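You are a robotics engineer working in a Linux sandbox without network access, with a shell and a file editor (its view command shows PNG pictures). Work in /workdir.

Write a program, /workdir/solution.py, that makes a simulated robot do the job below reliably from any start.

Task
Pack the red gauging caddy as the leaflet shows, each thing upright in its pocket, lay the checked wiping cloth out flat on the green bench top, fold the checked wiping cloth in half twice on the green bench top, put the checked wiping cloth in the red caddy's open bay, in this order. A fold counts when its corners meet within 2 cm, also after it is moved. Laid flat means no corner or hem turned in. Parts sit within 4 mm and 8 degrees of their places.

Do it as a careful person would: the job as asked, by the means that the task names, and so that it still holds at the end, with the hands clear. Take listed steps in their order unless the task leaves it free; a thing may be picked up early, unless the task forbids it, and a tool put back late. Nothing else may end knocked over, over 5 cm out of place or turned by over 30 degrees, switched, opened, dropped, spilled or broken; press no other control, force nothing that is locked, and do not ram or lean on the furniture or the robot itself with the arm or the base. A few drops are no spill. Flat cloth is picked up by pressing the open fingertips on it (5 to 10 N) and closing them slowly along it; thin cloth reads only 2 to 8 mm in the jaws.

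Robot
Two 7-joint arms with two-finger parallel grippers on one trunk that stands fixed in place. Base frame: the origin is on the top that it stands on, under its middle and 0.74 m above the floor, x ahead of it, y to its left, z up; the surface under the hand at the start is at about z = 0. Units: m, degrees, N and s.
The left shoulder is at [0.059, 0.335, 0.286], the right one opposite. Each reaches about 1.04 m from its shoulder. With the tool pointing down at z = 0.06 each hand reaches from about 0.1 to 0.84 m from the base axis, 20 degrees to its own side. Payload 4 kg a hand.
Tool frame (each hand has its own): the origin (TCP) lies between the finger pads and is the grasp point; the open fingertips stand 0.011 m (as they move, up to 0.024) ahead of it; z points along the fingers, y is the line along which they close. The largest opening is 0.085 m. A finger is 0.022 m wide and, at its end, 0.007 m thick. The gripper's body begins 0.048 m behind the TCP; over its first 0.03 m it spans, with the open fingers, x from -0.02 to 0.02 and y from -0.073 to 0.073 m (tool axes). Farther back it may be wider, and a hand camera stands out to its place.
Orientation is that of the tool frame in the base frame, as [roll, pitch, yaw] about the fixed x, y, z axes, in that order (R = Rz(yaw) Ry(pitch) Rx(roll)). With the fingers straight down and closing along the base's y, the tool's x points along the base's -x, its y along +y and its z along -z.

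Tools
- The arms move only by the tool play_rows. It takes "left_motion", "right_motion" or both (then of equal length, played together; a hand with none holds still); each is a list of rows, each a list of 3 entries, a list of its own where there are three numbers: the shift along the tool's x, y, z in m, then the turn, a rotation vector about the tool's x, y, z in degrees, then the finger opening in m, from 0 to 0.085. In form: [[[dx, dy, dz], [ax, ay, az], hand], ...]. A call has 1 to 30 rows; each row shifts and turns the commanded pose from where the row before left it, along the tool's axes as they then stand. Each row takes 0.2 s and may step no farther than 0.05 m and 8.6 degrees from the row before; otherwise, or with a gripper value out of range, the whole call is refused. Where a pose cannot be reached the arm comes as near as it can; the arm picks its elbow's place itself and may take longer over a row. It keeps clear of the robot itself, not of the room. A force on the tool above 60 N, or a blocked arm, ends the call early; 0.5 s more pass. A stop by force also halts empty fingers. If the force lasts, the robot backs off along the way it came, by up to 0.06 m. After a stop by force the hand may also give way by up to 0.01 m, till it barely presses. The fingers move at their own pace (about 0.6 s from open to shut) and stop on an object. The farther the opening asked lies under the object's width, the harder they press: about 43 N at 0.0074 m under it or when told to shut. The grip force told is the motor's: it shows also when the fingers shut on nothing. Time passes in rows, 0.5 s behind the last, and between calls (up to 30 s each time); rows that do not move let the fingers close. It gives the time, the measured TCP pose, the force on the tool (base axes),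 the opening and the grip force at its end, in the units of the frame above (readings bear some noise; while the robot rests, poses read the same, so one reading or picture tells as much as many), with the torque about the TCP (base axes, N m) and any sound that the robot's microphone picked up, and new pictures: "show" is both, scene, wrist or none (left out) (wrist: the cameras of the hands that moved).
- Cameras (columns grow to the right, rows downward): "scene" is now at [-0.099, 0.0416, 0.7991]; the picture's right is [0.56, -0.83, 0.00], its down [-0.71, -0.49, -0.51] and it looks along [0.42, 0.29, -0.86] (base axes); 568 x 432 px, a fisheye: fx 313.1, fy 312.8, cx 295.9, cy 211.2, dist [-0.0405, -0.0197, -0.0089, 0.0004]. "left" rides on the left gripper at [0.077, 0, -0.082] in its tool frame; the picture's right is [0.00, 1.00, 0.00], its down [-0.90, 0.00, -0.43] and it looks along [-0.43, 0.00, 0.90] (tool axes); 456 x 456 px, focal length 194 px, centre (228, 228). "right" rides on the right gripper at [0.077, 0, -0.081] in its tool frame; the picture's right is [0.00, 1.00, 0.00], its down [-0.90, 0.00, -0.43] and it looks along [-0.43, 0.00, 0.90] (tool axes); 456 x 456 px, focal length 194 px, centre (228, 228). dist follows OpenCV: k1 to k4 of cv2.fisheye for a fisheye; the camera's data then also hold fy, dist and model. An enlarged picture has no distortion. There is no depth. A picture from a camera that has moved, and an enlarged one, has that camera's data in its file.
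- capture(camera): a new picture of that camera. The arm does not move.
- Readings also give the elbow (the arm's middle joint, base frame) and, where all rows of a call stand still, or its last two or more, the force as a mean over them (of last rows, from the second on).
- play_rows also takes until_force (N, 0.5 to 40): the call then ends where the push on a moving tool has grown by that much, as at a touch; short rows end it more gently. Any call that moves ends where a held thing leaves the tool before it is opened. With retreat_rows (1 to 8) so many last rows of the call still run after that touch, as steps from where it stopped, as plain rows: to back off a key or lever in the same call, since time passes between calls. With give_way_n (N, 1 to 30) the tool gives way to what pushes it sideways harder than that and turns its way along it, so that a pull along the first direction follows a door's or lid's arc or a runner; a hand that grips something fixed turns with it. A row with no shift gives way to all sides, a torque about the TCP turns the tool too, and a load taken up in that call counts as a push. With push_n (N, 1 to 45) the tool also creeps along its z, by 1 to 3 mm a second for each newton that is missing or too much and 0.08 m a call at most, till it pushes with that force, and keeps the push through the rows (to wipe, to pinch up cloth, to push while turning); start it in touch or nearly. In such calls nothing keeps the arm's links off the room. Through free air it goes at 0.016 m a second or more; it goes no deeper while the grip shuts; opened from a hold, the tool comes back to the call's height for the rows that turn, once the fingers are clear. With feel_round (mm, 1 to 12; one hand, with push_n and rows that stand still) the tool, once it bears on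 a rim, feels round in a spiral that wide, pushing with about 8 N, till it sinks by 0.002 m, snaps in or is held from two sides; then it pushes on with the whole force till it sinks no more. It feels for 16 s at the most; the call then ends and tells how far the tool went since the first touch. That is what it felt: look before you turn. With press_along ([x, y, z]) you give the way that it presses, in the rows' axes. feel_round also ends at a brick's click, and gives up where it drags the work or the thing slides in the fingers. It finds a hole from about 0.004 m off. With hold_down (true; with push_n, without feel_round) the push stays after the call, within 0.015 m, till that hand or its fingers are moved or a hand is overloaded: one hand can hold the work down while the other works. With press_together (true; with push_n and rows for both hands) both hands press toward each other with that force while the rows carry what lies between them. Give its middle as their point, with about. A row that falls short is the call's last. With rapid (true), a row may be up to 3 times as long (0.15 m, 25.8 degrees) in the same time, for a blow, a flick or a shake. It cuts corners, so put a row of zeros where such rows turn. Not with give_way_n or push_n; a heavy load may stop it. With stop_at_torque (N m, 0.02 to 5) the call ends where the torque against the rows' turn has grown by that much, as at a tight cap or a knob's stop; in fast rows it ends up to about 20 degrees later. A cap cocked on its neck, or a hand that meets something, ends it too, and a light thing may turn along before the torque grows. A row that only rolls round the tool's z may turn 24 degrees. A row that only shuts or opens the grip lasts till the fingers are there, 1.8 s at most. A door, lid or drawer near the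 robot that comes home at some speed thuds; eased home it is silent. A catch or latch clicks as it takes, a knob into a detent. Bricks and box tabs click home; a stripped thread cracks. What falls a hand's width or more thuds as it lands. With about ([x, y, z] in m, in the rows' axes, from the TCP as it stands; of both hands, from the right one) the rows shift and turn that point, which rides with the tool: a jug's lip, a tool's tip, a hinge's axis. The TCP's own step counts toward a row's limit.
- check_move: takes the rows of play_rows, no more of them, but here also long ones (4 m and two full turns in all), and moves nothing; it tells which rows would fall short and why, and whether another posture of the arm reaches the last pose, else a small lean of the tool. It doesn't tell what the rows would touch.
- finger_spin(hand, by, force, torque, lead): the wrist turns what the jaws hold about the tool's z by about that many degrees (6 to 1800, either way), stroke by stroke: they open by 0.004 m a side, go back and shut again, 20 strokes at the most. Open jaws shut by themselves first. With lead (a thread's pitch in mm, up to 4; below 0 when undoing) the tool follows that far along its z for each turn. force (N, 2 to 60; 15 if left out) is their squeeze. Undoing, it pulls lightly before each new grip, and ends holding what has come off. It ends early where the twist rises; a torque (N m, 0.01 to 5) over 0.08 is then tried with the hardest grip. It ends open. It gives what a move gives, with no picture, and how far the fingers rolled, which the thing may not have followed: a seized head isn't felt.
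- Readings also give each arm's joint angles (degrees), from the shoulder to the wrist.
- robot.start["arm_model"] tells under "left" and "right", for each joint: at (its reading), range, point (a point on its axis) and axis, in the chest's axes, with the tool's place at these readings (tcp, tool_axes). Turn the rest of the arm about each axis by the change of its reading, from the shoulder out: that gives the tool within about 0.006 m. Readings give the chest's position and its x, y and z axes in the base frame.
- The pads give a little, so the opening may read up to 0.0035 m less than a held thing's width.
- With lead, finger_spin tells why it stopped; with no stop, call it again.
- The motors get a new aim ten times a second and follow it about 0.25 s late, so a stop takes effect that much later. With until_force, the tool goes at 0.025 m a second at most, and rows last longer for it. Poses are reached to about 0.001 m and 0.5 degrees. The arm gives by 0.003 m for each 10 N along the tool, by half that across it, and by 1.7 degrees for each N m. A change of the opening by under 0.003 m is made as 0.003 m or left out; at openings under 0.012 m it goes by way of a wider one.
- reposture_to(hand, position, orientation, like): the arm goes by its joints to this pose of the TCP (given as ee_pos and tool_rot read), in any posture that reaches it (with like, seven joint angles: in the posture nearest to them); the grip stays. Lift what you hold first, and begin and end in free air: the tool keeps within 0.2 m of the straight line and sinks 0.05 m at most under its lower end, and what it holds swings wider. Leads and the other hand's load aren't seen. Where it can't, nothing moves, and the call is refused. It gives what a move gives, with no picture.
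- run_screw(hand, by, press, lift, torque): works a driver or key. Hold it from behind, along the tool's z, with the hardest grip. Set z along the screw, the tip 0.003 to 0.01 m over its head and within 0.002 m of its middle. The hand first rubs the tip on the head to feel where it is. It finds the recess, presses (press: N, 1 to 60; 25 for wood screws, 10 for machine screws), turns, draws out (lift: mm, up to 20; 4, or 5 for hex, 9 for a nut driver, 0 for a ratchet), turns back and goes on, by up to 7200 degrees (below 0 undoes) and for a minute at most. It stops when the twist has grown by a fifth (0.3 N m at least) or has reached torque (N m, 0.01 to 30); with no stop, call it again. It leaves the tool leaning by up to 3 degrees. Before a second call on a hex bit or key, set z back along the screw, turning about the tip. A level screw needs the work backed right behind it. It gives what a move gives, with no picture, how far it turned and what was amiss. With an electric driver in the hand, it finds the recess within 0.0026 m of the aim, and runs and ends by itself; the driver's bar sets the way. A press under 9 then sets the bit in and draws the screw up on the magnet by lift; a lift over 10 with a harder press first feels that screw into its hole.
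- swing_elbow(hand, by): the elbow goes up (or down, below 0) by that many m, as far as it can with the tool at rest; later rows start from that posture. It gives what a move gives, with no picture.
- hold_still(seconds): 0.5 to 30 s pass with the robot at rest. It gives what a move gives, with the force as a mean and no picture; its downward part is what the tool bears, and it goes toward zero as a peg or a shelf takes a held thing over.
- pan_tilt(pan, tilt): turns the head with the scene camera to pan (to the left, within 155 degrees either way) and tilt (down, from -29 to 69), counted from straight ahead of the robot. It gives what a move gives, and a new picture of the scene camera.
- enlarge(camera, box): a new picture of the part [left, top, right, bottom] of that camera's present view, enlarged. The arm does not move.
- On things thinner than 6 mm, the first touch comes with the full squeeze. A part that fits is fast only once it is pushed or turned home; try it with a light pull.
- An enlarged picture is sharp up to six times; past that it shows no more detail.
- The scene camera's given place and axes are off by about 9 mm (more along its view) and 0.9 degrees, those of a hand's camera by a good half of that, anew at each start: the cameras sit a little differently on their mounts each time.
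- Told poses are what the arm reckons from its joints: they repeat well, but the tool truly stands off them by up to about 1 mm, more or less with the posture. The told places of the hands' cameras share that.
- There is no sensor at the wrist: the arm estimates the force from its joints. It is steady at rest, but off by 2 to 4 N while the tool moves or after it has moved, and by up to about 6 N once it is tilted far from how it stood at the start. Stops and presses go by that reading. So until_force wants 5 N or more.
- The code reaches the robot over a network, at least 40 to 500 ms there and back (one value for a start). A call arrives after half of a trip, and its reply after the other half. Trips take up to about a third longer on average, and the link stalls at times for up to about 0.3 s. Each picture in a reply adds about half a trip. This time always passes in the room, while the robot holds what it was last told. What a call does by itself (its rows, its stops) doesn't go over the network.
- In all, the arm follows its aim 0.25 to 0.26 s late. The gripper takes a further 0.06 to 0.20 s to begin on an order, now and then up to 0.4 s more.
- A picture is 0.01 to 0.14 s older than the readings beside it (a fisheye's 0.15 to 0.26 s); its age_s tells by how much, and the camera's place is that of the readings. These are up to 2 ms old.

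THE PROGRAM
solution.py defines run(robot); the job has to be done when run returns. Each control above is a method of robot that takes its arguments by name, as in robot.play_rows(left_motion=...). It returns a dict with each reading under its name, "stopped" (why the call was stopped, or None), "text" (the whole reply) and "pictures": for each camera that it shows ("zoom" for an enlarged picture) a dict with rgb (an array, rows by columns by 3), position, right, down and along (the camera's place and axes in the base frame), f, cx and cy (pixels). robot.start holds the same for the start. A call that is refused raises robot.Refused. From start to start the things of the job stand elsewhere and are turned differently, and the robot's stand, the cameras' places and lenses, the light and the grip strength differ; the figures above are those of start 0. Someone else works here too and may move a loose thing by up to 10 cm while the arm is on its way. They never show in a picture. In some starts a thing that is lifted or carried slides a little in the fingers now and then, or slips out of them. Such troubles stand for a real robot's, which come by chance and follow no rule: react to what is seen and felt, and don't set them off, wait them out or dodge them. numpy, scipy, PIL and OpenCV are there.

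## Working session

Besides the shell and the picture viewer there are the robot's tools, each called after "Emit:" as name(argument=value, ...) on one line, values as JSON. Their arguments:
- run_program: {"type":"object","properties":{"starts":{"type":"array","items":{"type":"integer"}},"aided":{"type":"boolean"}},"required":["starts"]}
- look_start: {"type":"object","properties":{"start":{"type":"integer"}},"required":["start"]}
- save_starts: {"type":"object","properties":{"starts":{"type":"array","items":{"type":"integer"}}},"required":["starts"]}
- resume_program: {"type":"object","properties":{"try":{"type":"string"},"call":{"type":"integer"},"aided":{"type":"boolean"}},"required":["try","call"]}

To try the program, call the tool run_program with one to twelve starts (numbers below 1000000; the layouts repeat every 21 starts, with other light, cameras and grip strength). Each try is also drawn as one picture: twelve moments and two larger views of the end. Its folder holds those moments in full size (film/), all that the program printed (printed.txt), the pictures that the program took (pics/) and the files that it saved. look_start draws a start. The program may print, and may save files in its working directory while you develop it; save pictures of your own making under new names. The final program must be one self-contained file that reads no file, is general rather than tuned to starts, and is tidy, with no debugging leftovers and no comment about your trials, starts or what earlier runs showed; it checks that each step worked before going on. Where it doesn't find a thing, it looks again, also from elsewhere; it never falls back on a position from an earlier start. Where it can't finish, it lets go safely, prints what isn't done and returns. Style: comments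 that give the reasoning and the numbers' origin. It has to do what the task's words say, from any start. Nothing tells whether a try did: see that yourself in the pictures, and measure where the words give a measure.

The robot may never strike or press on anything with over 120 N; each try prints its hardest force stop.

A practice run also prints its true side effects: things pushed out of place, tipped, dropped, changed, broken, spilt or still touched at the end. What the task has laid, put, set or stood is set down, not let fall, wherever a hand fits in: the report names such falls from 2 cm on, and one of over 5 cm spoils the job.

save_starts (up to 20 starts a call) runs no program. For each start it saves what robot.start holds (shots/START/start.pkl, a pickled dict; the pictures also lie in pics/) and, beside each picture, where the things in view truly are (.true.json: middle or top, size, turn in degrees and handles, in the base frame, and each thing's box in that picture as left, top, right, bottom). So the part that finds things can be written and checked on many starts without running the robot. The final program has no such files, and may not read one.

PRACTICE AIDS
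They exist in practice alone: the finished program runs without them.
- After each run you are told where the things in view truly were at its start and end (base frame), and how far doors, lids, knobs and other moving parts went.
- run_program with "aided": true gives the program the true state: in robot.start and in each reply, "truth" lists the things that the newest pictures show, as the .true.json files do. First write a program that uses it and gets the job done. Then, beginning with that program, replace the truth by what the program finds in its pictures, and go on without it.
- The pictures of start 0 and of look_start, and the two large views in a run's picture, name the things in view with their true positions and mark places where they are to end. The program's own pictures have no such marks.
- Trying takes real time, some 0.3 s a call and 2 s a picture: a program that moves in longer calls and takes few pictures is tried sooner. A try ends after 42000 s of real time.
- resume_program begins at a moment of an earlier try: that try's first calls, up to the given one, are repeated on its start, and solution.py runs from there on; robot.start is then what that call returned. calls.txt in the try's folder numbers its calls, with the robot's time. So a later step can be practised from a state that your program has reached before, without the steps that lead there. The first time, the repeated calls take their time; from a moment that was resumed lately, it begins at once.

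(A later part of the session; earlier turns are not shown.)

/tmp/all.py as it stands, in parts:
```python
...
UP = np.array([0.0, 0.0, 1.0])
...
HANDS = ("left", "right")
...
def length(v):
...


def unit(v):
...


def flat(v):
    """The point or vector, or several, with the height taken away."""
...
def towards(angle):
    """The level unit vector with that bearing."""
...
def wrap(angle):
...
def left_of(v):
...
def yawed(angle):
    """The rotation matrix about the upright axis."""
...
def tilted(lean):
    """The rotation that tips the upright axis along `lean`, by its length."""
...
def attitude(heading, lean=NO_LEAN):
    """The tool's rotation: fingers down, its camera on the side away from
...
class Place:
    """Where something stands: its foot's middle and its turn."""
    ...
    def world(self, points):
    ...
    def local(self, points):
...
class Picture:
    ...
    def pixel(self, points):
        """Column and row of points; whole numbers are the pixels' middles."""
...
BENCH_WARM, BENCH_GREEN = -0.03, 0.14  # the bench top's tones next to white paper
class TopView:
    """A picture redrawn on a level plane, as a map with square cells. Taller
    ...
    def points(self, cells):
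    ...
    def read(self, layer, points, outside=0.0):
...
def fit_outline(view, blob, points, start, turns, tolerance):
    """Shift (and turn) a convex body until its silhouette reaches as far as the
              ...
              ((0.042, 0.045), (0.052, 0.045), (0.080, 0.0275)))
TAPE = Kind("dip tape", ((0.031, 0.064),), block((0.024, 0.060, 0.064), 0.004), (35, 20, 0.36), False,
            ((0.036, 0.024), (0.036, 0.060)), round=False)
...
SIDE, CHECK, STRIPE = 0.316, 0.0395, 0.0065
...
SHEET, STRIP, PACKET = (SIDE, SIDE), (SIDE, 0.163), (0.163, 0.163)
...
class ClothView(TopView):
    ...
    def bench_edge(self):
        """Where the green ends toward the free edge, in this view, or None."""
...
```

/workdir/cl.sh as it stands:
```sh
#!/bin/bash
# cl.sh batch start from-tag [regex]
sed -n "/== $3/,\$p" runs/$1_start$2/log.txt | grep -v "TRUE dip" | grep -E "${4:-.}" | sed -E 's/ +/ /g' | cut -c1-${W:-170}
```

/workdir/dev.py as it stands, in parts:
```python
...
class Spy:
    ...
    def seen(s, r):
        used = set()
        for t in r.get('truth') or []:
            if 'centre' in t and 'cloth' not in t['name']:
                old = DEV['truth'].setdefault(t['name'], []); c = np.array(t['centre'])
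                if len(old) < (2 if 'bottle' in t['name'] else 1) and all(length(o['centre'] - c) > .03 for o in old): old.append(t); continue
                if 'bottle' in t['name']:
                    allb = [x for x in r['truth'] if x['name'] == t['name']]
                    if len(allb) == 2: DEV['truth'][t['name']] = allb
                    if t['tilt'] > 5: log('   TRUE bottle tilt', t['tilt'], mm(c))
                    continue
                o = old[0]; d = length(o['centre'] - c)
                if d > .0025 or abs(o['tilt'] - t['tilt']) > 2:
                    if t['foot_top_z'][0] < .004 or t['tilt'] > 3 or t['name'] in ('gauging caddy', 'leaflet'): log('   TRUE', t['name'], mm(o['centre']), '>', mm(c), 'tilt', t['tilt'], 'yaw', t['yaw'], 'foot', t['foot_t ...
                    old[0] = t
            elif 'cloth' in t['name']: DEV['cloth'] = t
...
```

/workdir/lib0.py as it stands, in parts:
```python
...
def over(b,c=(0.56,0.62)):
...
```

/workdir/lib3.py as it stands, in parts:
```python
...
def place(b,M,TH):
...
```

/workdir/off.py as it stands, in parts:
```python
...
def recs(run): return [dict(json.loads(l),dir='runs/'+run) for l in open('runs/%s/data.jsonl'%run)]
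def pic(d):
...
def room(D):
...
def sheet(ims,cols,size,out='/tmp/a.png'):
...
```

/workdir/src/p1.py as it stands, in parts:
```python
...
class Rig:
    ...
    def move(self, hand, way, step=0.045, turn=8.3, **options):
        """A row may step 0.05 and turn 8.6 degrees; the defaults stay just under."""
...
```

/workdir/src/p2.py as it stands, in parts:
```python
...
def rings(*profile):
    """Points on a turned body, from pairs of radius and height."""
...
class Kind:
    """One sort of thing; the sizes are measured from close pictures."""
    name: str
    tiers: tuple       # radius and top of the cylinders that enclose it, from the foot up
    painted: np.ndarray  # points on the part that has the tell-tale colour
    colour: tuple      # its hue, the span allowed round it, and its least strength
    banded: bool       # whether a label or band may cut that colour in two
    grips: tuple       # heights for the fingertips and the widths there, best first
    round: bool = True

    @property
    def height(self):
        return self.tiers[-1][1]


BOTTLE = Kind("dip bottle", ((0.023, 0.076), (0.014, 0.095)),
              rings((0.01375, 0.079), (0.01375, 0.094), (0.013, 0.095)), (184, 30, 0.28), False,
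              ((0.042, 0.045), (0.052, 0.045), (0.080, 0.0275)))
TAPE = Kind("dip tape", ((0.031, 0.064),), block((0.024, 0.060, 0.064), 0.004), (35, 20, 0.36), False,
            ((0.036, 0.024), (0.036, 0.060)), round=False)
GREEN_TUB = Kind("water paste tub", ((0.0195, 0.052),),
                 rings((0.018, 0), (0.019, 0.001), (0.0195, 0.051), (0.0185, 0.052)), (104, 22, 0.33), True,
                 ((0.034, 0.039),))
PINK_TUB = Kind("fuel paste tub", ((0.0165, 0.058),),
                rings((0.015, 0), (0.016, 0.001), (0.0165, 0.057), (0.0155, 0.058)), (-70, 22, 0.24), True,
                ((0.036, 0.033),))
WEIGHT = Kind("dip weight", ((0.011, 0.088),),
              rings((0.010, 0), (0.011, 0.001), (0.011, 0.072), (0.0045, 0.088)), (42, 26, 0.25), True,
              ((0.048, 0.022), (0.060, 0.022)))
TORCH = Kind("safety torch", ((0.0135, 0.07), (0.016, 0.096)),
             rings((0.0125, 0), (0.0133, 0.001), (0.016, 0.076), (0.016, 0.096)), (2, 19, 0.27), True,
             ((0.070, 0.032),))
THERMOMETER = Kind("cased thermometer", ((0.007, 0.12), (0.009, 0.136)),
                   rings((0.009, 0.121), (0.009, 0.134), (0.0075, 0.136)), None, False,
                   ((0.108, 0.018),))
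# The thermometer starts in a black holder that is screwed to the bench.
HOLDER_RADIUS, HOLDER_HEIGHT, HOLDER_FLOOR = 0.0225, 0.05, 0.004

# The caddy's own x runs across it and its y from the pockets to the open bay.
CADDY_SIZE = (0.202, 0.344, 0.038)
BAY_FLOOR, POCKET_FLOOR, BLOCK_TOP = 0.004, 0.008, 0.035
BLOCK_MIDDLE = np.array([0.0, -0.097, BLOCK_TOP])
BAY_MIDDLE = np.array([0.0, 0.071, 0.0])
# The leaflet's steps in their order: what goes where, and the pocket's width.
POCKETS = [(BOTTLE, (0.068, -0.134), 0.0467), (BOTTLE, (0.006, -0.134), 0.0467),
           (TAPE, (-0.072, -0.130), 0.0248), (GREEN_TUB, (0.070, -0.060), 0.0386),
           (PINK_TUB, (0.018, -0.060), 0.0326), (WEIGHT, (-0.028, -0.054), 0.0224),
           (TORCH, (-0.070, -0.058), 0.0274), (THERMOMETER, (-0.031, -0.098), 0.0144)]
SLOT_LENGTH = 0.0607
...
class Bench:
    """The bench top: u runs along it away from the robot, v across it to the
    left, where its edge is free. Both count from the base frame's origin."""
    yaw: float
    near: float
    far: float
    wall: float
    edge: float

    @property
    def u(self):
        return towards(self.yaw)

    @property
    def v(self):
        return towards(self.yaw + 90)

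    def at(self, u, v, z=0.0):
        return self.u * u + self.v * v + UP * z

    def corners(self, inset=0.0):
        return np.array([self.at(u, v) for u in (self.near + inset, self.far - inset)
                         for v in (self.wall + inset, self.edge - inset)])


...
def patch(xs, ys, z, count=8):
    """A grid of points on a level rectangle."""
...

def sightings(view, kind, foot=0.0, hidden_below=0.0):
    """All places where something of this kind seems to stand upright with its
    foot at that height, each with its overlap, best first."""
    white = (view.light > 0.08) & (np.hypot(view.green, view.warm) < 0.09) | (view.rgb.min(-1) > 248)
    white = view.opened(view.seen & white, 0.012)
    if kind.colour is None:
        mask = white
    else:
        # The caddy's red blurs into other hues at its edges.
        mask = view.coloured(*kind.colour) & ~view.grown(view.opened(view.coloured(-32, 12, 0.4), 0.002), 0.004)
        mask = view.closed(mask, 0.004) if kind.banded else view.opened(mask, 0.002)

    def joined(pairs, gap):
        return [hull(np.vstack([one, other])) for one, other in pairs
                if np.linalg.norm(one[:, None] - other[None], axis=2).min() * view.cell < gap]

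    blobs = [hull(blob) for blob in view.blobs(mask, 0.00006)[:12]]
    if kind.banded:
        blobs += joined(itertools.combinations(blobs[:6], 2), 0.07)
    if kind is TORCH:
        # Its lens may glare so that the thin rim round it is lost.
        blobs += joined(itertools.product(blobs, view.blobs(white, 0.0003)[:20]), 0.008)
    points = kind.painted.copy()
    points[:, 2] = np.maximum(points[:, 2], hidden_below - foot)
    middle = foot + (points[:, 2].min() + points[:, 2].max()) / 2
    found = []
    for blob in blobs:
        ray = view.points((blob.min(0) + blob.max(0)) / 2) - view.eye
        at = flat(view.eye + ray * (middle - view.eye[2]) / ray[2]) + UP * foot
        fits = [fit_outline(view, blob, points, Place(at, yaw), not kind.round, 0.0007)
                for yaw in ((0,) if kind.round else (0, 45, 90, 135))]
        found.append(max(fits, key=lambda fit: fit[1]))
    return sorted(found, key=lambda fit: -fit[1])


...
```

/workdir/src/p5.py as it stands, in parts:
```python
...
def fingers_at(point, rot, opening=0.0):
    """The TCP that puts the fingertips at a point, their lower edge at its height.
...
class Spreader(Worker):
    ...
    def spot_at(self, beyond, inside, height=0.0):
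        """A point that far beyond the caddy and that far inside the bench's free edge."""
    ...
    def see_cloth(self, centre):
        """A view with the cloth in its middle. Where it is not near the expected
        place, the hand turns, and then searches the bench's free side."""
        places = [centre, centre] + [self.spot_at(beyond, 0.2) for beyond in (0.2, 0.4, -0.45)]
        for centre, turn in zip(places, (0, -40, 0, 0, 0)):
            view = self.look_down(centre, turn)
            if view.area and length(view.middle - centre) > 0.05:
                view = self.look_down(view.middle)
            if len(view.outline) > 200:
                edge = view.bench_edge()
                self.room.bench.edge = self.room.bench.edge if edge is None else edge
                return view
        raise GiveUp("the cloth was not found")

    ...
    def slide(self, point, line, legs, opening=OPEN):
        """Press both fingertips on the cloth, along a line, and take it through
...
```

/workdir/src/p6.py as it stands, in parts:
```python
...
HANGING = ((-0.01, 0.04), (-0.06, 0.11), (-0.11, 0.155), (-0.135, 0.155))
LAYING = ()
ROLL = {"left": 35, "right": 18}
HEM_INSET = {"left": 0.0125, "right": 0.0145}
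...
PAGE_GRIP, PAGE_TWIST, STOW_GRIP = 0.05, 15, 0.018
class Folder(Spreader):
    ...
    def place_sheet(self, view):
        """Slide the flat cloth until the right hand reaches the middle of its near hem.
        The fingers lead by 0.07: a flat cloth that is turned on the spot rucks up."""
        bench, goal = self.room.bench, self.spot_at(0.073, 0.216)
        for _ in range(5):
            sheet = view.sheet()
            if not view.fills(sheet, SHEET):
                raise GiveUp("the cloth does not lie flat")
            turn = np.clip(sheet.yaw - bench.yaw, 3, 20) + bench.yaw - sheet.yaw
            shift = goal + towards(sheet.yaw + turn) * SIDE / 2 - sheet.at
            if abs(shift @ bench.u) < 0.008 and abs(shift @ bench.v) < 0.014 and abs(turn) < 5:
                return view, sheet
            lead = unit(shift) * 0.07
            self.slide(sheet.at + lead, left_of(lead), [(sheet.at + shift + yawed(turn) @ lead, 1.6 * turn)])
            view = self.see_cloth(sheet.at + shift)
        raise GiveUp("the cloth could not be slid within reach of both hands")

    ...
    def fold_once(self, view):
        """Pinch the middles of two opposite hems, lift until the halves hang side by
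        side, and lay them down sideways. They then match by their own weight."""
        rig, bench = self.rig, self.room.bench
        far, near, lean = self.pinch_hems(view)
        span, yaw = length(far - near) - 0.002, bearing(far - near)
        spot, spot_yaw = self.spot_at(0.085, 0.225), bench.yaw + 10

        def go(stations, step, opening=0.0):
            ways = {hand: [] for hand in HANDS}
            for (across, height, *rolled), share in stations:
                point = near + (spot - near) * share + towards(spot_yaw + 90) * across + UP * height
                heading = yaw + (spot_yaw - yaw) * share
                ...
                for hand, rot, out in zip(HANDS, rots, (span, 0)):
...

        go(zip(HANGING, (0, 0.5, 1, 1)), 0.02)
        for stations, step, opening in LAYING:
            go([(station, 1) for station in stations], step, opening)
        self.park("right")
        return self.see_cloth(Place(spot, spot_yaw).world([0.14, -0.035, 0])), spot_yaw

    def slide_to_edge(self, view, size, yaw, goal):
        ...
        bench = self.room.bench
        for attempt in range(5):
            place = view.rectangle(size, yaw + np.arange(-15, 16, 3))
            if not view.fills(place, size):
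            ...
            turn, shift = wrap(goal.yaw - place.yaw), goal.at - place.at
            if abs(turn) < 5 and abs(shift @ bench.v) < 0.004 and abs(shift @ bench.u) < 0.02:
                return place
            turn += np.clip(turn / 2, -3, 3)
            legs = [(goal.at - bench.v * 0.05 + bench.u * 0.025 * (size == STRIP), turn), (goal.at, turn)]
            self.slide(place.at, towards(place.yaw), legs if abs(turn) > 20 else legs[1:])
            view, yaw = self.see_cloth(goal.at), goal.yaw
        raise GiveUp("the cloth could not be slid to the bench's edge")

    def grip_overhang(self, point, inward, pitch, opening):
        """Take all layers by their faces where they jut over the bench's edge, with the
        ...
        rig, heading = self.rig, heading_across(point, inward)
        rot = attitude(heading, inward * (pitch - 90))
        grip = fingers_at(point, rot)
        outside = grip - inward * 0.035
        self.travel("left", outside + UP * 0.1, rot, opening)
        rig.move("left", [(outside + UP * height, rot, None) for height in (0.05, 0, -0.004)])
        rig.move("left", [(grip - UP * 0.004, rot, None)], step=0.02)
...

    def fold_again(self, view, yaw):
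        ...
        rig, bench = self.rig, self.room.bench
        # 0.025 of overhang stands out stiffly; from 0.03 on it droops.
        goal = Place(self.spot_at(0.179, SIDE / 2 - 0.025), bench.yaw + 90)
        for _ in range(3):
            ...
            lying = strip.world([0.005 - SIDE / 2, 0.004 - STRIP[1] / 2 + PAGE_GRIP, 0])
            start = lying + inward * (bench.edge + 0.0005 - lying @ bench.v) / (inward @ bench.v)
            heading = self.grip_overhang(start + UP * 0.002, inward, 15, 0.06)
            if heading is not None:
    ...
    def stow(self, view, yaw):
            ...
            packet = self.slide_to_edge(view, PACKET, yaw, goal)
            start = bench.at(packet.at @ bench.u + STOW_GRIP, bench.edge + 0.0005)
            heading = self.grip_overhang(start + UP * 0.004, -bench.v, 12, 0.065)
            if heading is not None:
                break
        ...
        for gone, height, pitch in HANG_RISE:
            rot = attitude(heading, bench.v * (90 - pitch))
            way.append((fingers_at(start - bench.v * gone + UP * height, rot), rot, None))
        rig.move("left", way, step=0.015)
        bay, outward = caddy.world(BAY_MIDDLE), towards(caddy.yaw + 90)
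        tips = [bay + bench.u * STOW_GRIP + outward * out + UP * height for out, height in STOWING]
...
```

View /tmp/a.png

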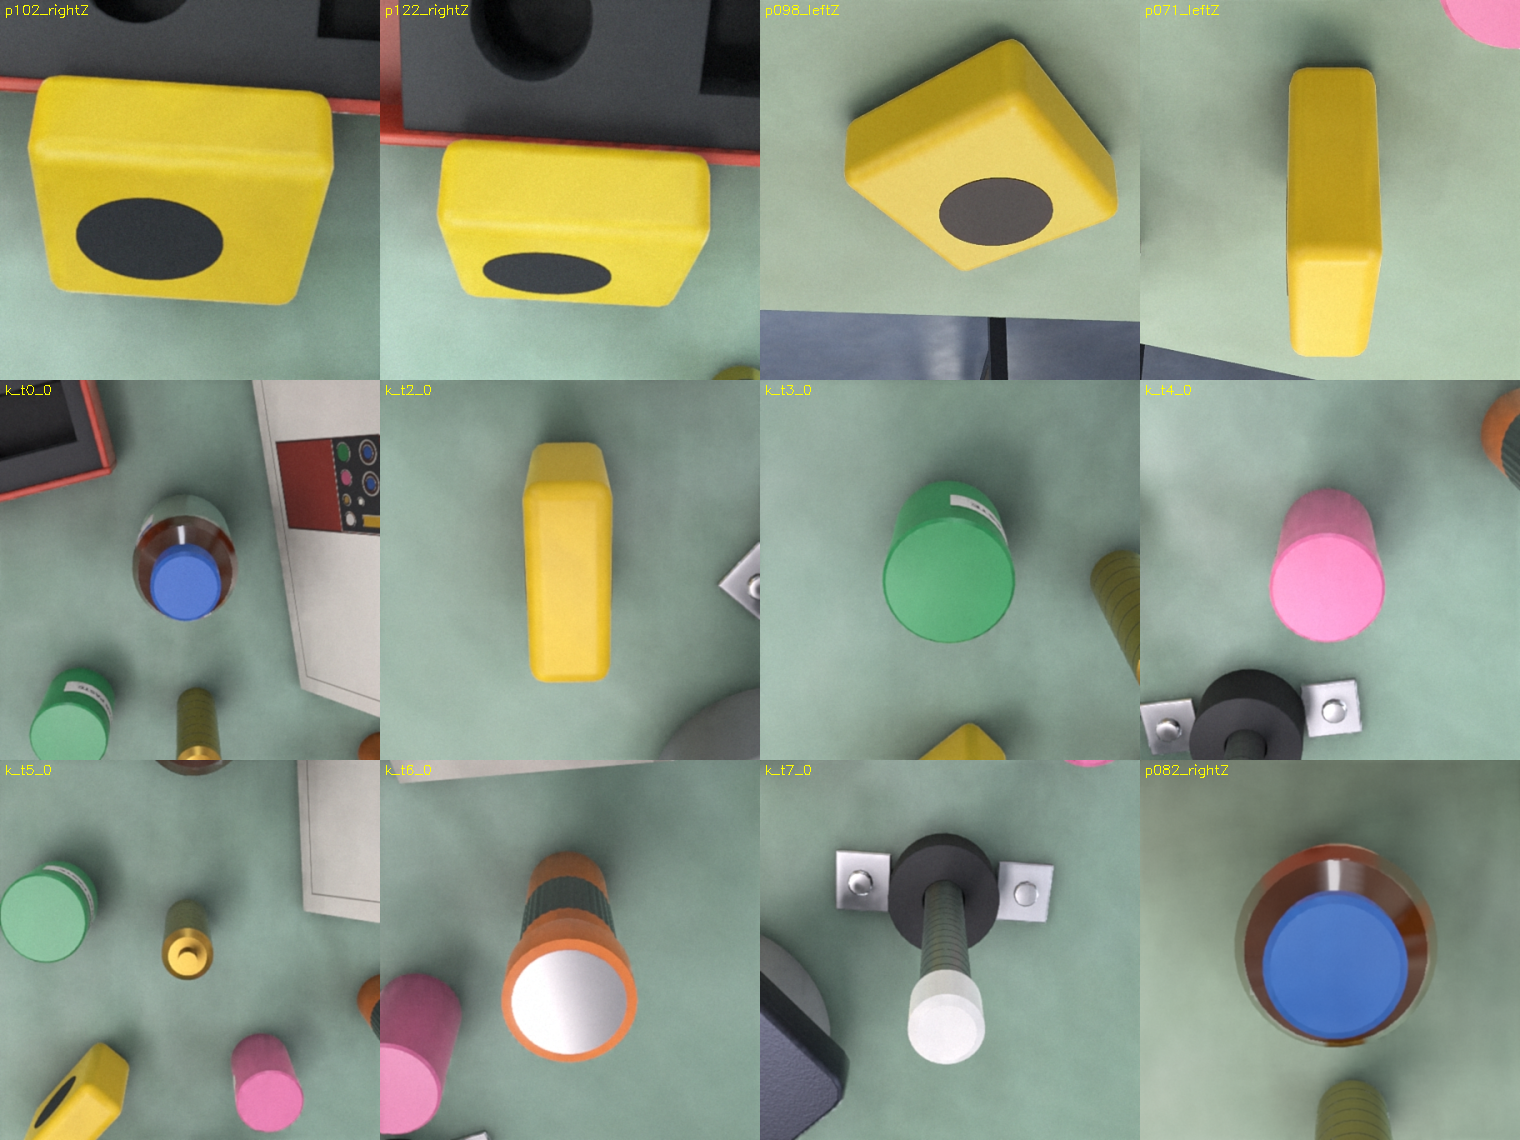

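```bash
cd /workdir && cat vt.py; cat > t7.py <<'E'
from off import *
import glob
ims=[];seenk=set()
for run in sorted(glob.glob('runs/029_start*'))[:7]:
    D=recs(run[5:])
    for d in D:
        if d['camera']=='scene' and 'Z' not in d['file']: continue
        for t in d['truth'] or []:
            if t['name']=='dip tape' and t['tilt']<2 and t['foot_top_z'][0]<.003 and not seenk: print(t); seenk.add(1)
            if t['name']=='dip tape' and t['tilt']<2 and t['foot_top_z'][0]<.003:
                P=pic(d); pl=Place(flat(t['centre']),t['yaw'])
                for s in (1,-1):
                    e=pl.local(P.eye); c=unit(e-UP*.032)[0]*s
                    ys,zs=np.meshgrid(np.linspace(-.04,.04,160)*s,np.linspace(.072,-.008,160))
                    px=P.pixel(pl.world(np.dstack([ys*0+s*.012,ys,zs]))).astype(np.float32)
                    if c>.4 and px.min()>0 and px.max()<430 and (run,s) not in seenk:
                        seenk.add((run,s)); im=cv2.remap(P.rgb,px,None,cv2.INTER_LINEAR)[...,::-1].astype(np.uint8).copy(); cv2.putText(im,'%s %d'%(run[-2:],s),(2,12),0,.45,(0,0,255)); ims.append(im)
print(len(ims)); sheet(ims,7,160)
E
python t7.py
```

```text
# offline helpers for vision tests
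import json,pickle,glob,sys,time
src=''.join(open('/workdir/src/%s.py'%n).read() for n in sys.argv[1].split(',')) if False else None
def load(*names):
    g={}
    exec(compile(''.join(open('/workdir/src/%s.py'%n).read() for n in names),'/tmp/all.py','exec'),g); open('/tmp/all.py','w').write(''.join(open('/workdir/src/%s.py'%n).read() for n in names)); return g
{'name': 'dip tape', 'centre': [0.14, 0.284, 0.032], 'size': [0.024, 0.06, 0.064], 'yaw': 1.0, 'tilt': 0, 'foot_top_z': [0.0, 0.064]}
10
```

View /tmp/a.png

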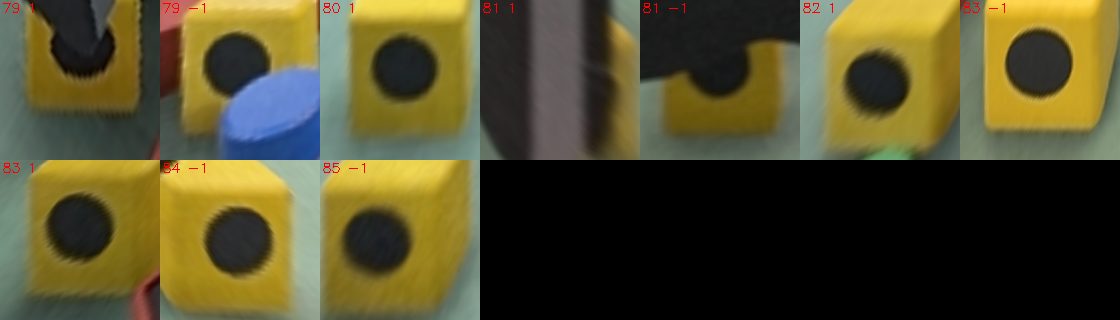

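```bash
cd /workdir && cat > t7.py <<'E'
from off import *
import glob
out=[]
for name in ('water paste tub','fuel paste tub','dip bottle','dip weight','safety torch','cased thermometer'):
  ims=[]
  for run in sorted(glob.glob('runs/029_start*')):
    best=None
    for d in recs(run[5:]):
        if d['camera']=='scene': continue
        for t in d['truth'] or []:
            if t['name']==name and t['tilt']<2 and t['foot_top_z'][0]<.005:
                cam=d['cam']; e=np.array(cam['position'])-t['centre']; c=length(e[:2])/length(e); res=cam['f']/length(e)
                q=(-e)@np.array([cam['right'],cam['down'],cam['along']]).T; px=q[:2]/q[2]*cam['f']+[cam['cx'],cam['cy']]
                if c>.5 and px.min()>40 and px[0]<416 and px[1]<(400 if 'Z' in d['file'] else 280) and (best is None or res*c*c>best[0]): best=(res*c*c,d,t)
    if best:
        _,d,t=best; P=pic(d); w=left_of(unit(flat(P.eye-t['centre']))); H=t['size'][2]
        a,z=np.meshgrid(np.linspace(-1,1,200)*H*.9,np.linspace(1.4,-.4,200)*H)
        px=P.pixel(flat(t['centre'])+a[...,None]*w+z[...,None]*UP).astype(np.float32)
        ims.append((best[0],cv2.remap(P.rgb,px,None,cv2.INTER_CUBIC).clip(0,255)[...,::-1].astype(np.uint8)))
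  ims=[i for _,i in sorted(ims,key=lambda x:-x[0])[:7]]
  while len(ims)<7: ims.append(np.zeros((200,200,3),np.uint8))
  out+=ims
sheet(out,7,200)
E
python t7.py
```

```text
(no output)
```

View /tmp/a.png

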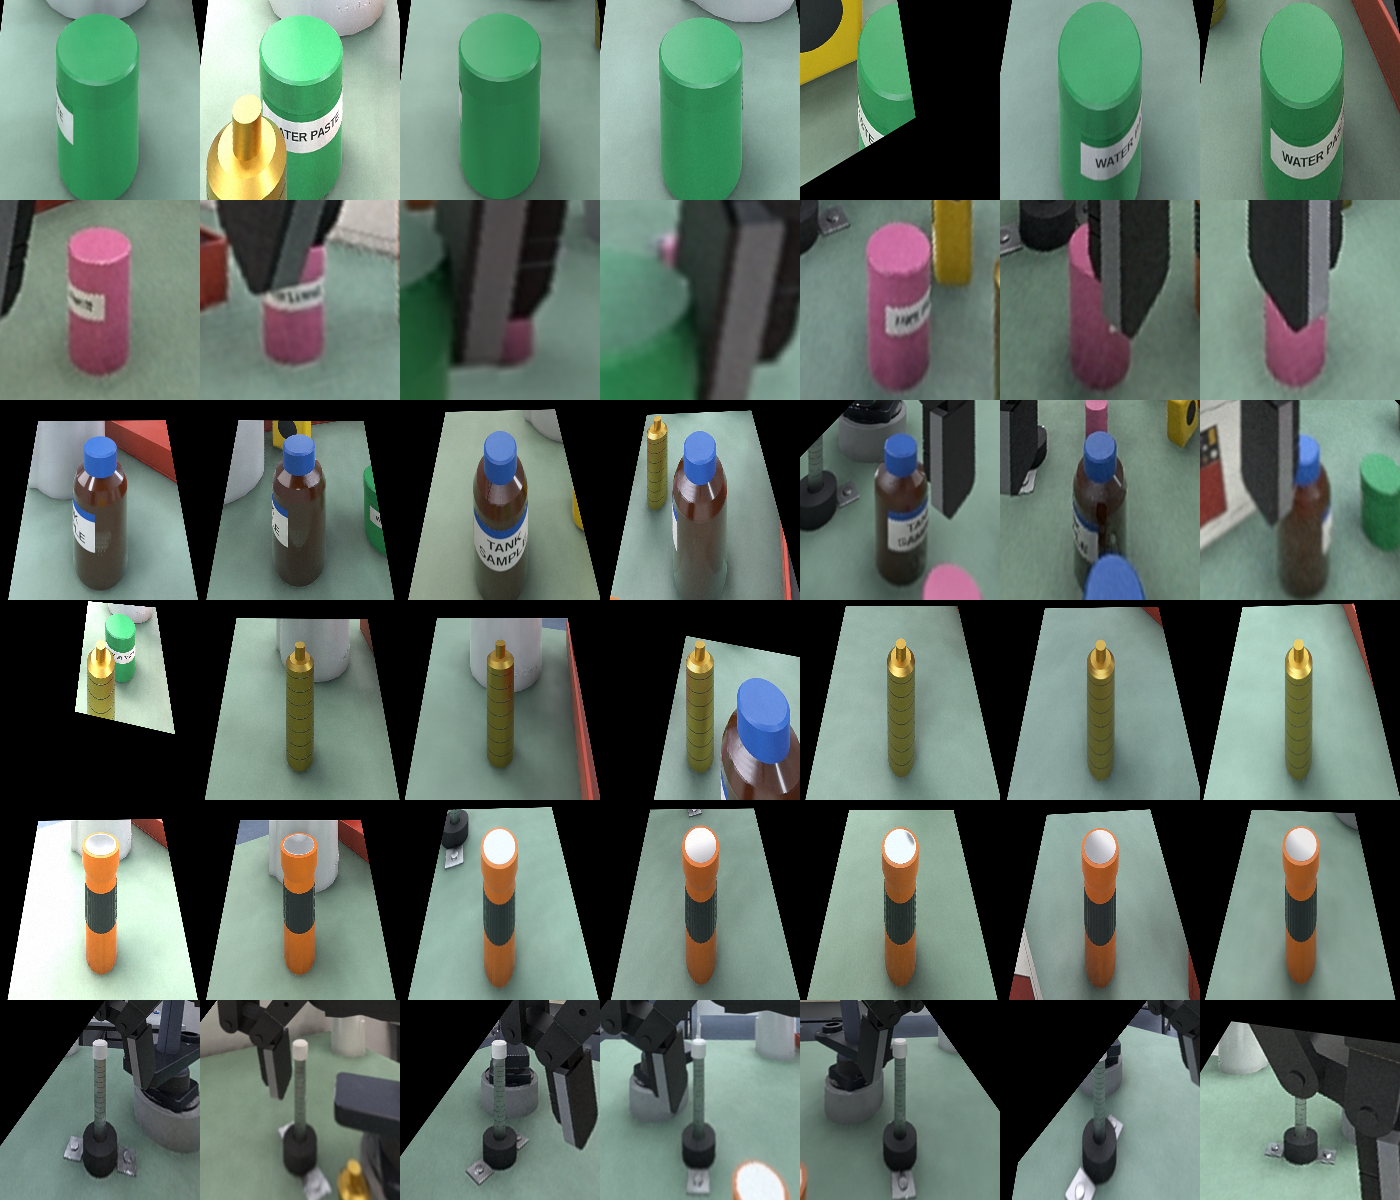

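```bash
cd /workdir && cp -r src src_029 && python - <<'E'
import re
def sub(f,a,b,n=1):
    s=open(f).read(); assert s.count(a)>=1,(f,a); open(f,'w').write(s.replace(a,b) if n==0 else s.replace(a,b,n))
# ---- p6
sub('src/p6.py','''LAYING = ()
ROLL =''','''# Laying it down, with a third figure for how far the hands have rolled over with it.
LAYING = ((-0.135, 0.143), (-0.085, 0.133), (-0.04, 0.11, 0.4), (0, 0.07, 0.8), (0.028, 0.033, 1), (0.04, 0.016, 1))
LEAVING = ((0.052, 0.036, 0.8), (0.04, 0.05))
# The pinched ridge stays standing; a pass of the open fingers lays it over.
BRUSHING = ((0.028, 0.009), (0.08, 0.009), (0.08, 0.06))
ROLL =''')
sub('src/p6.py','''        def go(stations, step, opening=0.0):
            ways = {hand: [] for hand in HANDS}
            for (across, height, *rolled), share in stations:
''','''        def go(stations, step, opening, shares=itertools.repeat(1)):
            ways = {hand: [] for hand in HANDS}
            for (across, height, *rolled), share in zip(stations, shares):
''')
sub('src/p6.py','''        go(zip(HANGING, (0, 0.5, 1, 1)), 0.02)
        for stations, step, opening in LAYING:
            go([(station, 1) for station in stations], step, opening)
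''','''        go(HANGING, 0.02, 0.0, shares=(0, 0.5, 1, 1))
        go(LAYING, 0.012, 0.0)
        go(LAYING[-1:] * 4, 0.02, 0.04)
        go(LEAVING, 0.015, 0.04)
        go(BRUSHING, 0.012, 0.04)
''')
sub('src/p6.py','''            if abs(turn) < 5 and abs(shift @ bench.v) < 0.004 and abs(shift @ bench.u) < 0.02:
                return place
            turn += np.clip(turn / 2, -3, 3)
            legs = [(goal.at - bench.v * 0.05 + bench.u * 0.025 * (size == STRIP), turn), (goal.at, turn)]
            self.slide(place.at, towards(place.yaw), legs if abs(turn) > 20 else legs[1:])
''','''            # Every slide shifts the layers a little, so the limits are wide.
            if abs(turn) < 8 and -0.005 < shift @ bench.v < 0.004 and abs(shift @ bench.u) < 0.02:
                return place
            legs = [(goal.at, turn)]
            if abs(turn) > 20:
                # The packet swings on by 2 degrees as it goes over the edge.
                turn -= 2 * (size == PACKET)
                legs = [(goal.at - bench.v * 0.05 + bench.u * 0.025 * (size == STRIP), turn), (goal.at, turn)]
            self.slide(place.at, towards(place.yaw), legs)
''')
sub('src/p6.py','for attempt in range(5):\n            place = view.rect','for _ in range(5):\n            place = view.rect')
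sub('src/p6.py','''    def grip_overhang(self,''','''    def on_edge(self, point, inward):
        """Where the fingertips belong on a line across the bench's edge: so far
        outside that the lower finger, 0.022 wide, just misses the bench."""
        bench = self.room.bench
        clear = bench.edge + 0.0005 + 0.011 * abs(inward @ bench.u)
        return point + inward * (clear - point @ bench.v) / (inward @ bench.v)

    def grip_overhang(self,''')
sub('src/p6.py','''        # 0.025 of overhang stands out stiffly; from 0.03 on it droops.
        goal = Place(self.spot_at(0.179, SIDE / 2 - 0.025), bench.yaw + 90)''','''        # 0.025 of overhang stands out stiffly; from 0.03 on it droops. The lower
        # layer juts out 0.007 farther than the upper one.
        goal = Place(self.spot_at(0.179, SIDE / 2 - 0.018), bench.yaw + 90)''')
sub('src/p6.py','''            start = lying + inward * (bench.edge + 0.0005 - lying @ bench.v) / (inward @ bench.v)
''','''            start = self.on_edge(lying, inward)
''')
sub('src/p6.py','''            start = bench.at(packet.at @ bench.u + STOW_GRIP, bench.edge + 0.0005)
            heading = self.grip_overhang(start + UP * 0.004, -bench.v, 12, 0.065)
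''','''            inward = towards(packet.yaw + 90)
            start = self.on_edge(packet.world([-STOW_GRIP, 0, 0]), inward)
            heading = self.grip_overhang(start + UP * 0.004, inward, 12, 0.065)
''')
sub('src/p6.py','''            rot = attitude(heading, bench.v * (90 - pitch))
            way.append((fingers_at(start - bench.v * gone + UP * height, rot), rot, None))
        rig.move("left", way, step=0.015)
''','''            rot = attitude(heading, inward * (pitch - 90))
            way.append((fingers_at(start + inward * gone + UP * height, rot), rot, None))
        rig.move("left", way, step=0.015)
        heading += wrap(caddy.yaw + 180 - packet.yaw)
''')
# ---- p5
sub('src/p5.py','''                edge = view.bench_edge()
                self.room.bench.edge = self.room.bench.edge if edge is None else edge
                return view''','''                self.room.bench.note_edge(view.bench_edge())
                return view''')
sub('src/p2.py','''    edge: float

    @property
    def u(self):''','''    edge: float
    sighted: tuple = ()

    def note_edge(self, edge):
        """Add a near measurement of the free edge. Glare can spoil one, so the median counts."""
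        if edge is not None:
            self.sighted += (edge,)
            self.edge = float(np.median(self.sighted))

    @property
    def u(self):''')
E
for s in 79 80 81 82 83 84 91 92 95; do echo "-- $s"; ./cl.sh 029 $s fold_again "rect|slide|overhang|edge err" | cut -c1-150; done | head -70
```

```text
-- 79
396.2 rect 782,67,0 yaw 9.1 true in rect 167,-67 -149,-74 -155,-80 165,-75
408.4 slide 782,67,0 [('758,107,0', 84), ('733,157,0', 84)]
410.8 see #262 area 0.47 mid 735,142,0 edge 283.3 byaw 45.5 edge err 1.2
410.8 rect 735,157,0 yaw 93.5 true in rect 149,-67 -150,-74 -157,-80 156,-76
419.1 overhang 755,291,2 w 11.5 True F [-0.8 1.5 2.8] tip 755,291,2
434.0 see #272 area 0.27 mid 741,81,0 edge 283.6 byaw 45.5 edge err 1.5
434.0 rect 741,81,0 yaw 92.3 true in rect -72,-78 -75,-75 -83,-81 -81,-79
444.9 slide 741,81,0 [('708,182,0', 91), ('707,232,0', 91)]
448.6 see #280 area 0.22 mid 707,219,0 edge 283.3 byaw 45.5 edge err 0.9
448.6 rect 707,233,0 yaw 184.5 true in rect -74,-73 -77,-69 -85,-75 -83,-73
457.9 overhang 724,291,4 w 4.5 True F [-0.6 0.9 4.1] tip 724,291,4
-- 80
378.4 rect 783,66,0 yaw 10.6 true in rect 164,-67 -151,-75 -158,-80 160,-74
390.4 slide 783,66,0 [('760,107,0', 82), ('735,157,0', 82)]
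392.6 see #260 area 0.47 mid 739,143,0 edge 290.3 byaw 45.0 edge err 1.3
392.6 rect 739,157,0 yaw 92.6 true in rect 151,-66 -151,-75 -157,-79 157,-72
401.9 overhang 760,291,2 w 2.9 True F [-1.5 -0.1 0.3] tip 760,291,3
416.3 see #270 area 0.26 mid 742,83,0 edge 290.3 byaw 45.0 edge err 1.3
416.3 rect 742,83,0 yaw 93.8 true in rect -69,-67 -73,-75 -80,-81 -84,-74
427.3 slide 742,83,0 [('710,182,0', 89), ('710,232,0', 89)]
431.0 see #278 area 0.22 mid 711,220,0 edge 291.2 byaw 45.0 edge err 2.2
431.0 rect 710,234,0 yaw 183.8 true in rect -71,-67 -74,-70 -81,-74 -84,-72
439.9 overhang 728,292,4 w 4.0 True F [-2.2 -0.8 0. ] tip 728,292,4
-- 81
430.0 rect 785,78,0 yaw 12.1 true in rect 167,-60 -149,-76 -157,-80 161,-71
442.7 slide 785,78,0 [('760,107,0', 81), ('735,157,0', 81)]
445.0 see #265 area 0.47 mid 739,141,0 edge 286.3 byaw 45.3 edge err 1.0
445.0 rect 739,154,0 yaw 92.7 true in rect 156,-61 -148,-75 -155,-79 159,-72
454.8 overhang 760,291,2 w 2.5 True F [3. 1.1 4.1] tip 761,290,3
470.1 see #275 area 0.26 mid 745,75,0 edge 285.9 byaw 45.3 edge err 0.6
470.1 rect 744,75,0 yaw 91.3 true in rect -73,-73 -66,-76 -76,-80 -77,-75
481.9 slide 744,75,0 [('710,181,0', 92), ('710,231,0', 92)]
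485.1 see #283 area 0.22 mid 711,218,0 edge 287.1 byaw 45.3 edge err 1.6
485.1 rect 712,224,0 yaw 189.5 true in rect -79,-80 -75,-72 -86,-76 -85,-77
493.9 slide 712,224,0 [('710,231,0', -12)]
497.1 see #291 area 0.21 mid 712,222,0 edge 287.1 byaw 45.3 edge err 1.6
497.1 rect 709,234,0 yaw 176.7 true in rect -72,-89 -73,-74 -84,-77 -82,-80
506.8 overhang 727,291,4 w 4.0 True F [3.9 1.5 2.9] tip 726,292,4
-- 82
394.1 rect 779,75,0 yaw 11.0 true in rect 170,-67 -149,-72 -157,-78 163,-75
407.0 slide 779,75,0 [('758,106,0', 83), ('732,155,0', 83)]
409.2 see #250 area 0.47 mid 734,140,0 edge 278.6 byaw 45.8 edge err 0.2
409.2 rect 734,153,0 yaw 93.4 true in rect 158,-69 -149,-74 -156,-79 158,-77
418.4 overhang 753,290,2 w 2.9 True F [-5.2 0.6 -0.2] tip 753,290,2
433.9 see #260 area 0.27 mid 739,77,0 edge 278.2 byaw 45.8 edge err -0.2
433.9 rect 739,77,0 yaw 92.4 true in rect -77,-75 -72,-74 -82,-81 -79,-78
445.5 slide 739,77,0 [('707,180,0', 91), ('706,230,0', 91)]
448.5 see #268 area 0.22 mid 704,217,0 edge 279.9 byaw 45.8 edge err 1.0
448.5 rect 704,231,0 yaw 186.0 true in rect -78,-72 -75,-69 -85,-74 -83,-72
456.7 slide 704,231,0 [('706,230,0', -8)]
459.7 see #276 area 0.23 mid 707,217,0 edge 279.8 byaw 45.8 edge err 0.9
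459.7 rect 705,230,0 yaw 178.6 true in rect -79,-72 -76,-70 -86,-76 -83,-72
469.0 overhang 722,291,4 w 3.9 True F [-7.1 0.8 -0.4] tip 723,291,4
-- 83
475.3 rect 783,67,0 yaw 9.6 true in rect 170,-66 -149,-72 -155,-79 163,-67
490.0 slide 783,67,0 [('761,105,0', 83), ('736,155,0', 83)]
492.5 see #261 area 0.47 mid 737,139,0 edge 288.4 byaw 45.0 edge err -0.6
492.5 rect 737,153,0 yaw 92.6 true in rect 160,-70 -147,-74 -153,-81 161,-71
503.4 overhang 758,289,2 w 2.5 True F [-0.8 -1.9 4. ] tip 759,290,3
519.6 see #271 area 0.26 mid 742,74,0 edge 287.9 byaw 45.0 edge err -1.1
519.6 rect 741,74,0 yaw 90.6 true in rect -76,-83 -67,-75 -75,-82 -80,-75
533.0 slide 741,74,0 [('711,179,0', 92), ('711,229,0', 92)]
536.3 see #279 area 0.22 mid 709,217,0 edge 289.1 byaw 45.0 edge err 0.1
536.3 rect 708,230,0 yaw 182.6 true in rect -79,-81 -70,-73 -77,-80 -83,-73
547.4 overhang 726,290,4 w 4.0 True F [-0.3 -3.1 3. ] tip 726,290,4
-- 84
560.3 rect 787,76,0 yaw 12.0 true in rect 166,-60 -150,-75 -157,-78 161,-73
574.7 slide 787,76,0 [('760,106,0', 81), ('735,156,0', 81)]
577.4 see #289 area 0.47 mid 736,141,0 edge 289.6 byaw 45.0 edge err 0.6
```

```bash
cd /workdir && python - <<'E'
def sub(f,a,b,n=1):
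    s=open(f).read(); assert s.count(a)==1,(f,a,s.count(a)); open(f,'w').write(s.replace(a,b))
f='src/p2.py'
sub(f,'''    round: bool = True

    @property
    def height(self):
        return self.tiers[-1][1]

''','''    round: bool = True
    fallen = False

    @property
    def height(self):
        return self.tiers[-1][1]

    @property
    def upright(self):
        return self

    @property
    def body(self):
        """Points all over the thing."""
        if not self.round:
            return self.painted
        return rings(*[(radius, z) for radius, top in self.tiers for z in np.linspace(0, top, 4)])[::3]

    def laid(self, points):
        return points


class Fallen:
    """A kind that lies on its side, with its top along its place's x. The place is
    under the point where the jaws take it, a little above its centre of mass."""
    fallen, round = True, False

    def __init__(self, upright, spin):
        self.upright, self.name, self.colour, self.banded = upright, upright.name, upright.colour, upright.banded
        self.turn = tilted(towards(0) * 90) @ yawed(spin)
        _, across, level = (upright.body @ self.turn.T).max(0)
        self.foot, self.height = np.array([-0.55 * upright.height, 0, level]), 2 * level
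        self.body, self.painted = self.laid(upright.body), self.laid(upright.painted)
        # The fingertips reach 0.014 under its axis, where the bench lets them.
        self.grips = ((max(0.002, level - 0.014), 2 * (upright.tiers[0][0] if upright.round else across)),)

    def laid(self, points):
        """Points of the standing thing, where they are when it lies."""
        return points @ self.turn.T + self.foot

''')
sub(f,'''# The thermometer starts in a black holder''','''FALLEN = {kind: [Fallen(kind, spin) for spin in ((0,) if kind.round else (0, 90))]
          for kind in (BOTTLE, TAPE, GREEN_TUB, PINK_TUB, WEIGHT, TORCH, THERMOMETER)}
# On both faces of the tape is a black hub, nearer to its top than to its foot.
HUB_RADIUS, HUB_HEIGHT = 0.0165, 0.037
# The thermometer starts in a black holder''')
s=open(f).read()
a=s.index('def sightings('); b=s.index('    white = (view.light > 0.08)')
s=s[:a]+'''def hub_agreement(view, kind, place):
    """How much darker the tape's face is just inside its hub than just outside, 0 to 1."""
    faces = [[place.world(kind.laid(np.roll(rings((HUB_RADIUS + step, x)), 1, 1) + UP * HUB_HEIGHT))
              for step in (-0.002, 0.002)] for x in (-0.012, 0.012)]
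    inside, outside_ = min(faces, key=lambda face: length(face[0].mean(0) - view.eye))
    dark = view.warm < 0.2
    return max(0.0, view.read(dark, inside).mean() - view.read(dark, outside_).mean())


def stem_agreement(view, kind, places):
    """For a fallen thing that is known by its cap: how much more the rest of it
    stands out from the bench than the strips beside it do, at each place."""
    odd = np.clip(np.maximum(-view.light / 0.5, np.hypot(view.green - BENCH_GREEN, view.warm - BENCH_WARM) / 0.1), 0, 1)
    radius, top = kind.upright.tiers[0]
    stem = patch((0.005, 0.9 * top), (-0.7 * radius, 0.7 * radius), 0) + kind.foot
    aside = towards(90) * (2.4 * radius + 0.003)
    on, left, right = (view.read(odd, np.array([place.world(stem + shift) for place in places])).mean(1)
                       for shift in (0, aside, -aside))
    return on - (left + right) / 2


def sightings(view, kind, foot=0.0, hidden_below=0.0):
    """All places where something of this kind seems to be, with its foot at that
    height, each with its overlap, best first."""
'''+s[b:]
s=s.replace('''    if kind is TORCH:
        # Its lens''','''    if kind.upright is TORCH:
        # Its lens''')
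a=s.index('    middle = foot + (points[:, 2].min()'); b=s.index('    return sorted(found, key=lambda fit: -fit[1])')
s=s[:a]+'''    middle = (points.min(0) + points.max(0)) / 2
    found = []
    for blob in blobs:
        ray = view.points((blob.min(0) + blob.max(0)) / 2) - view.eye
        at = flat(view.eye + ray * (foot + middle[2] - view.eye[2]) / ray[2]) + UP * foot

        def starts(yaws):
            return [Place(at - yawed(yaw) @ flat(middle), yaw) for yaw in yaws]

        if kind.fallen and kind.upright in (BOTTLE, THERMOMETER):
            places = starts(range(0, 360, 2))
            agreements = stem_agreement(view, kind, places)
            place, share = fit_outline(view, blob, points, places[agreements.argmax()], False, 0.0007)
            fits = [(place, share * np.clip(agreements.max() / 0.4, 0, 1))]
        else:
            yaws = (0,) if kind.round else range(0, 360 if kind.fallen else 180, 45)
            fits = [fit_outline(view, blob, points, start, not kind.round, 0.0007) for start in starts(yaws)]
        if kind.upright is TAPE:
            fits = [(place, share + 0.1 * hub_agreement(view, kind, place)) for place, share in fits]
        found.append(max(fits, key=lambda fit: fit[1]))
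'''+s[b:]
open(f,'w').write(s)
E
cat > t7.py <<'E'
from off import *
import glob
def rests(k): return [k]+FALLEN[k]
for run,name,K,t0,t1 in (('029_start84','dip tape',TAPE,139,200),('029_start85','dip tape',TAPE,148,260),('028_start50','dip bottle',BOTTLE,77,130)):
    n=0
    for d in recs(run):
        if not t0<d['t']<t1: continue
        T=[t for t in d['truth'] or [] if t['name']==name and t['tilt']>45]
        if not T: continue
        t=T[0]; P=pic(d); px=P.pixel(np.array(t['centre']))
        if px.min()<30 or px.max()>400: continue
        v=TopView(P,np.array(t['centre']),.13,.0005 if 'Z' in d['file'] and d['camera']!='scene' else .001)
        out=[]
        for i,k in enumerate(rests(K)):
            s=[(p,sh) for p,sh in sightings(v,k) if length(flat(p.at-t['centre']))<.07]
            if s:
                p,sh=s[0]; c=p.world(k.laid(UP*K.height/2)); out.append('%d: %.3f y%.0f e%s'%(i,sh,wrap(p.yaw),((c-t['centre'])*1000).round()))
        print(run[-2:],d['file'],'yaw',t['yaw'],t['size'],' | '.join(out)); n+=1
        if n>7: break
E
python t7.py
```

```text
84 p080_scene.png yaw 84.0 [0.024, 0.06, 0.064] 0: 0.619 y91 e[ 1.  5. 20.] | 1: 0.970 y-5 e[4. 1. 0.] | 2: 0.606 y5 e[ 1.  3. 18.]
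84 p081_scene.png yaw 84.0 [0.024, 0.06, 0.064] 0: 0.620 y91 e[ 1.  5. 20.] | 1: 0.971 y-5 e[3. 1. 0.] | 2: 0.604 y6 e[ 1.  3. 18.]
84 p086_sceneZ.png yaw 84.0 [0.024, 0.06, 0.064] 0: 0.615 y90 e[ 1.  4. 20.] | 1: 1.054 y175 e[3. 0. 0.] | 2: 0.619 y142 e[ 1. -4. 18.]
84 p091_right.png yaw 84.0 [0.024, 0.06, 0.064] 0: 0.713 y48 e[ 9.  6. 20.] | 1: 0.980 y175 e[ 1. -0.  0.] | 2: 0.707 y-41 e[ 9.  5. 18.]
84 p097_left.png yaw 84.0 [0.024, 0.06, 0.064] 0: 0.566 y99 e[ 20. -17.  20.] | 1: 1.002 y176 e[ 1. -0.  0.] | 2: 0.617 y10 e[ 19. -16.  18.]
84 p098_leftZ.png yaw 84.0 [0.024, 0.06, 0.064] 0: 0.573 y98 e[ 20. -16.  20.] | 1: 1.051 y174 e[1. 0. 0.] | 2: 0.630 y-171 e[ 20. -16.  18.]
84 p100_scene.png yaw 84.0 [0.024, 0.06, 0.064] 0: 0.616 y90 e[ 1.  5. 20.] | 1: 0.974 y-6 e[3. 1. 0.] | 2: 0.604 y5 e[ 1.  3. 18.]
84 p105_sceneZ.png yaw 84.0 [0.024, 0.06, 0.064] 0: 0.617 y90 e[ 1.  4. 20.] | 1: 1.049 y175 e[3. 0. 0.] | 2: 0.623 y142 e[ 1. -4. 18.]
85 p083_scene.png yaw -135.0 [0.024, 0.06, 0.064] 0: 0.671 y14 e[ 4. -1.  2.] | 1: 0.853 y-133 e[ 10.   9. -18.] | 2: 0.684 y133 e[9. 9. 0.]
85 p084_scene.png yaw -135.0 [0.024, 0.06, 0.064] 0: 0.675 y14 e[ 4. -1.  2.] | 1: 0.852 y-133 e[ 10.   8. -18.] | 2: 0.693 y134 e[8. 9. 0.]
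85 p085_sceneZ.png yaw -135.0 [0.024, 0.06, 0.064] 0: 0.718 y16 e[ 0. -1.  2.] | 1: 0.924 y136 e[  9.   7. -18.] | 2: 0.751 y134 e[6. 7. 0.]
85 p094_right.png yaw -135.0 [0.024, 0.06, 0.064] 0: 0.625 y3 e[-1.  5.  2.] | 1: 0.872 y137 e[  7.   1. -18.] | 2: 0.619 y90 e[-2.  5.  0.]
85 p097_left.png yaw -135.0 [0.024, 0.06, 0.064] 0: 0.737 y139 e[ 3. -0.  2.] | 1: 0.793 y-140 e[ -6.  19. -18.] | 2: 0.712 y-131 e[3. 2. 0.]
85 p101_right.png yaw -135.0 [0.024, 0.06, 0.064] 0: 0.561 y16 e[2. 5. 2.] | 1: 0.822 y-45 e[  2.   3. -18.] | 2: 0.556 y-74 e[2. 5. 0.]
85 p102_rightZ.png yaw -135.0 [0.024, 0.06, 0.064] 0: 0.570 y42 e[1. 2. 2.] | 1: 0.822 y-45 e[  2.   3. -18.] | 2: 0.556 y136 e[3. 5. 0.]
85 p104_scene.png yaw -135.0 [0.024, 0.06, 0.064] 0: 0.668 y44 e[7. 9. 2.] | 1: 0.847 y-133 e[ 10.   8. -18.] | 2: 0.690 y134 e[9. 9. 0.]
50 p046_scene.png yaw 101.0 [0.046, 0.046, 0.095] 0: 0.300 y0 e[13. 16. 24.]
50 p049_scene.png yaw 101.0 [0.046, 0.046, 0.095] 0: 0.309 y0 e[ 6. 17. 24.] | 1: 0.359 y128 e[ 69. -20.   0.]
50 p051_sceneZ.png yaw 101.0 [0.046, 0.046, 0.095] 0: 0.446 y0 e[10. 17. 24.] | 1: 0.587 y8 e[3. 4. 0.]
50 p061_right.png yaw 101.0 [0.046, 0.046, 0.095] 0: 0.471 y0 e[38. -3. 24.] | 1: 0.793 y16 e[ 1. -3.  0.]
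50 p063_left.png yaw 101.0 [0.046, 0.046, 0.095] 
50 p066_right.png yaw 101.0 [0.046, 0.046, 0.095] 
50 p075_left.png yaw 101.0 [0.046, 0.046, 0.095] 
```

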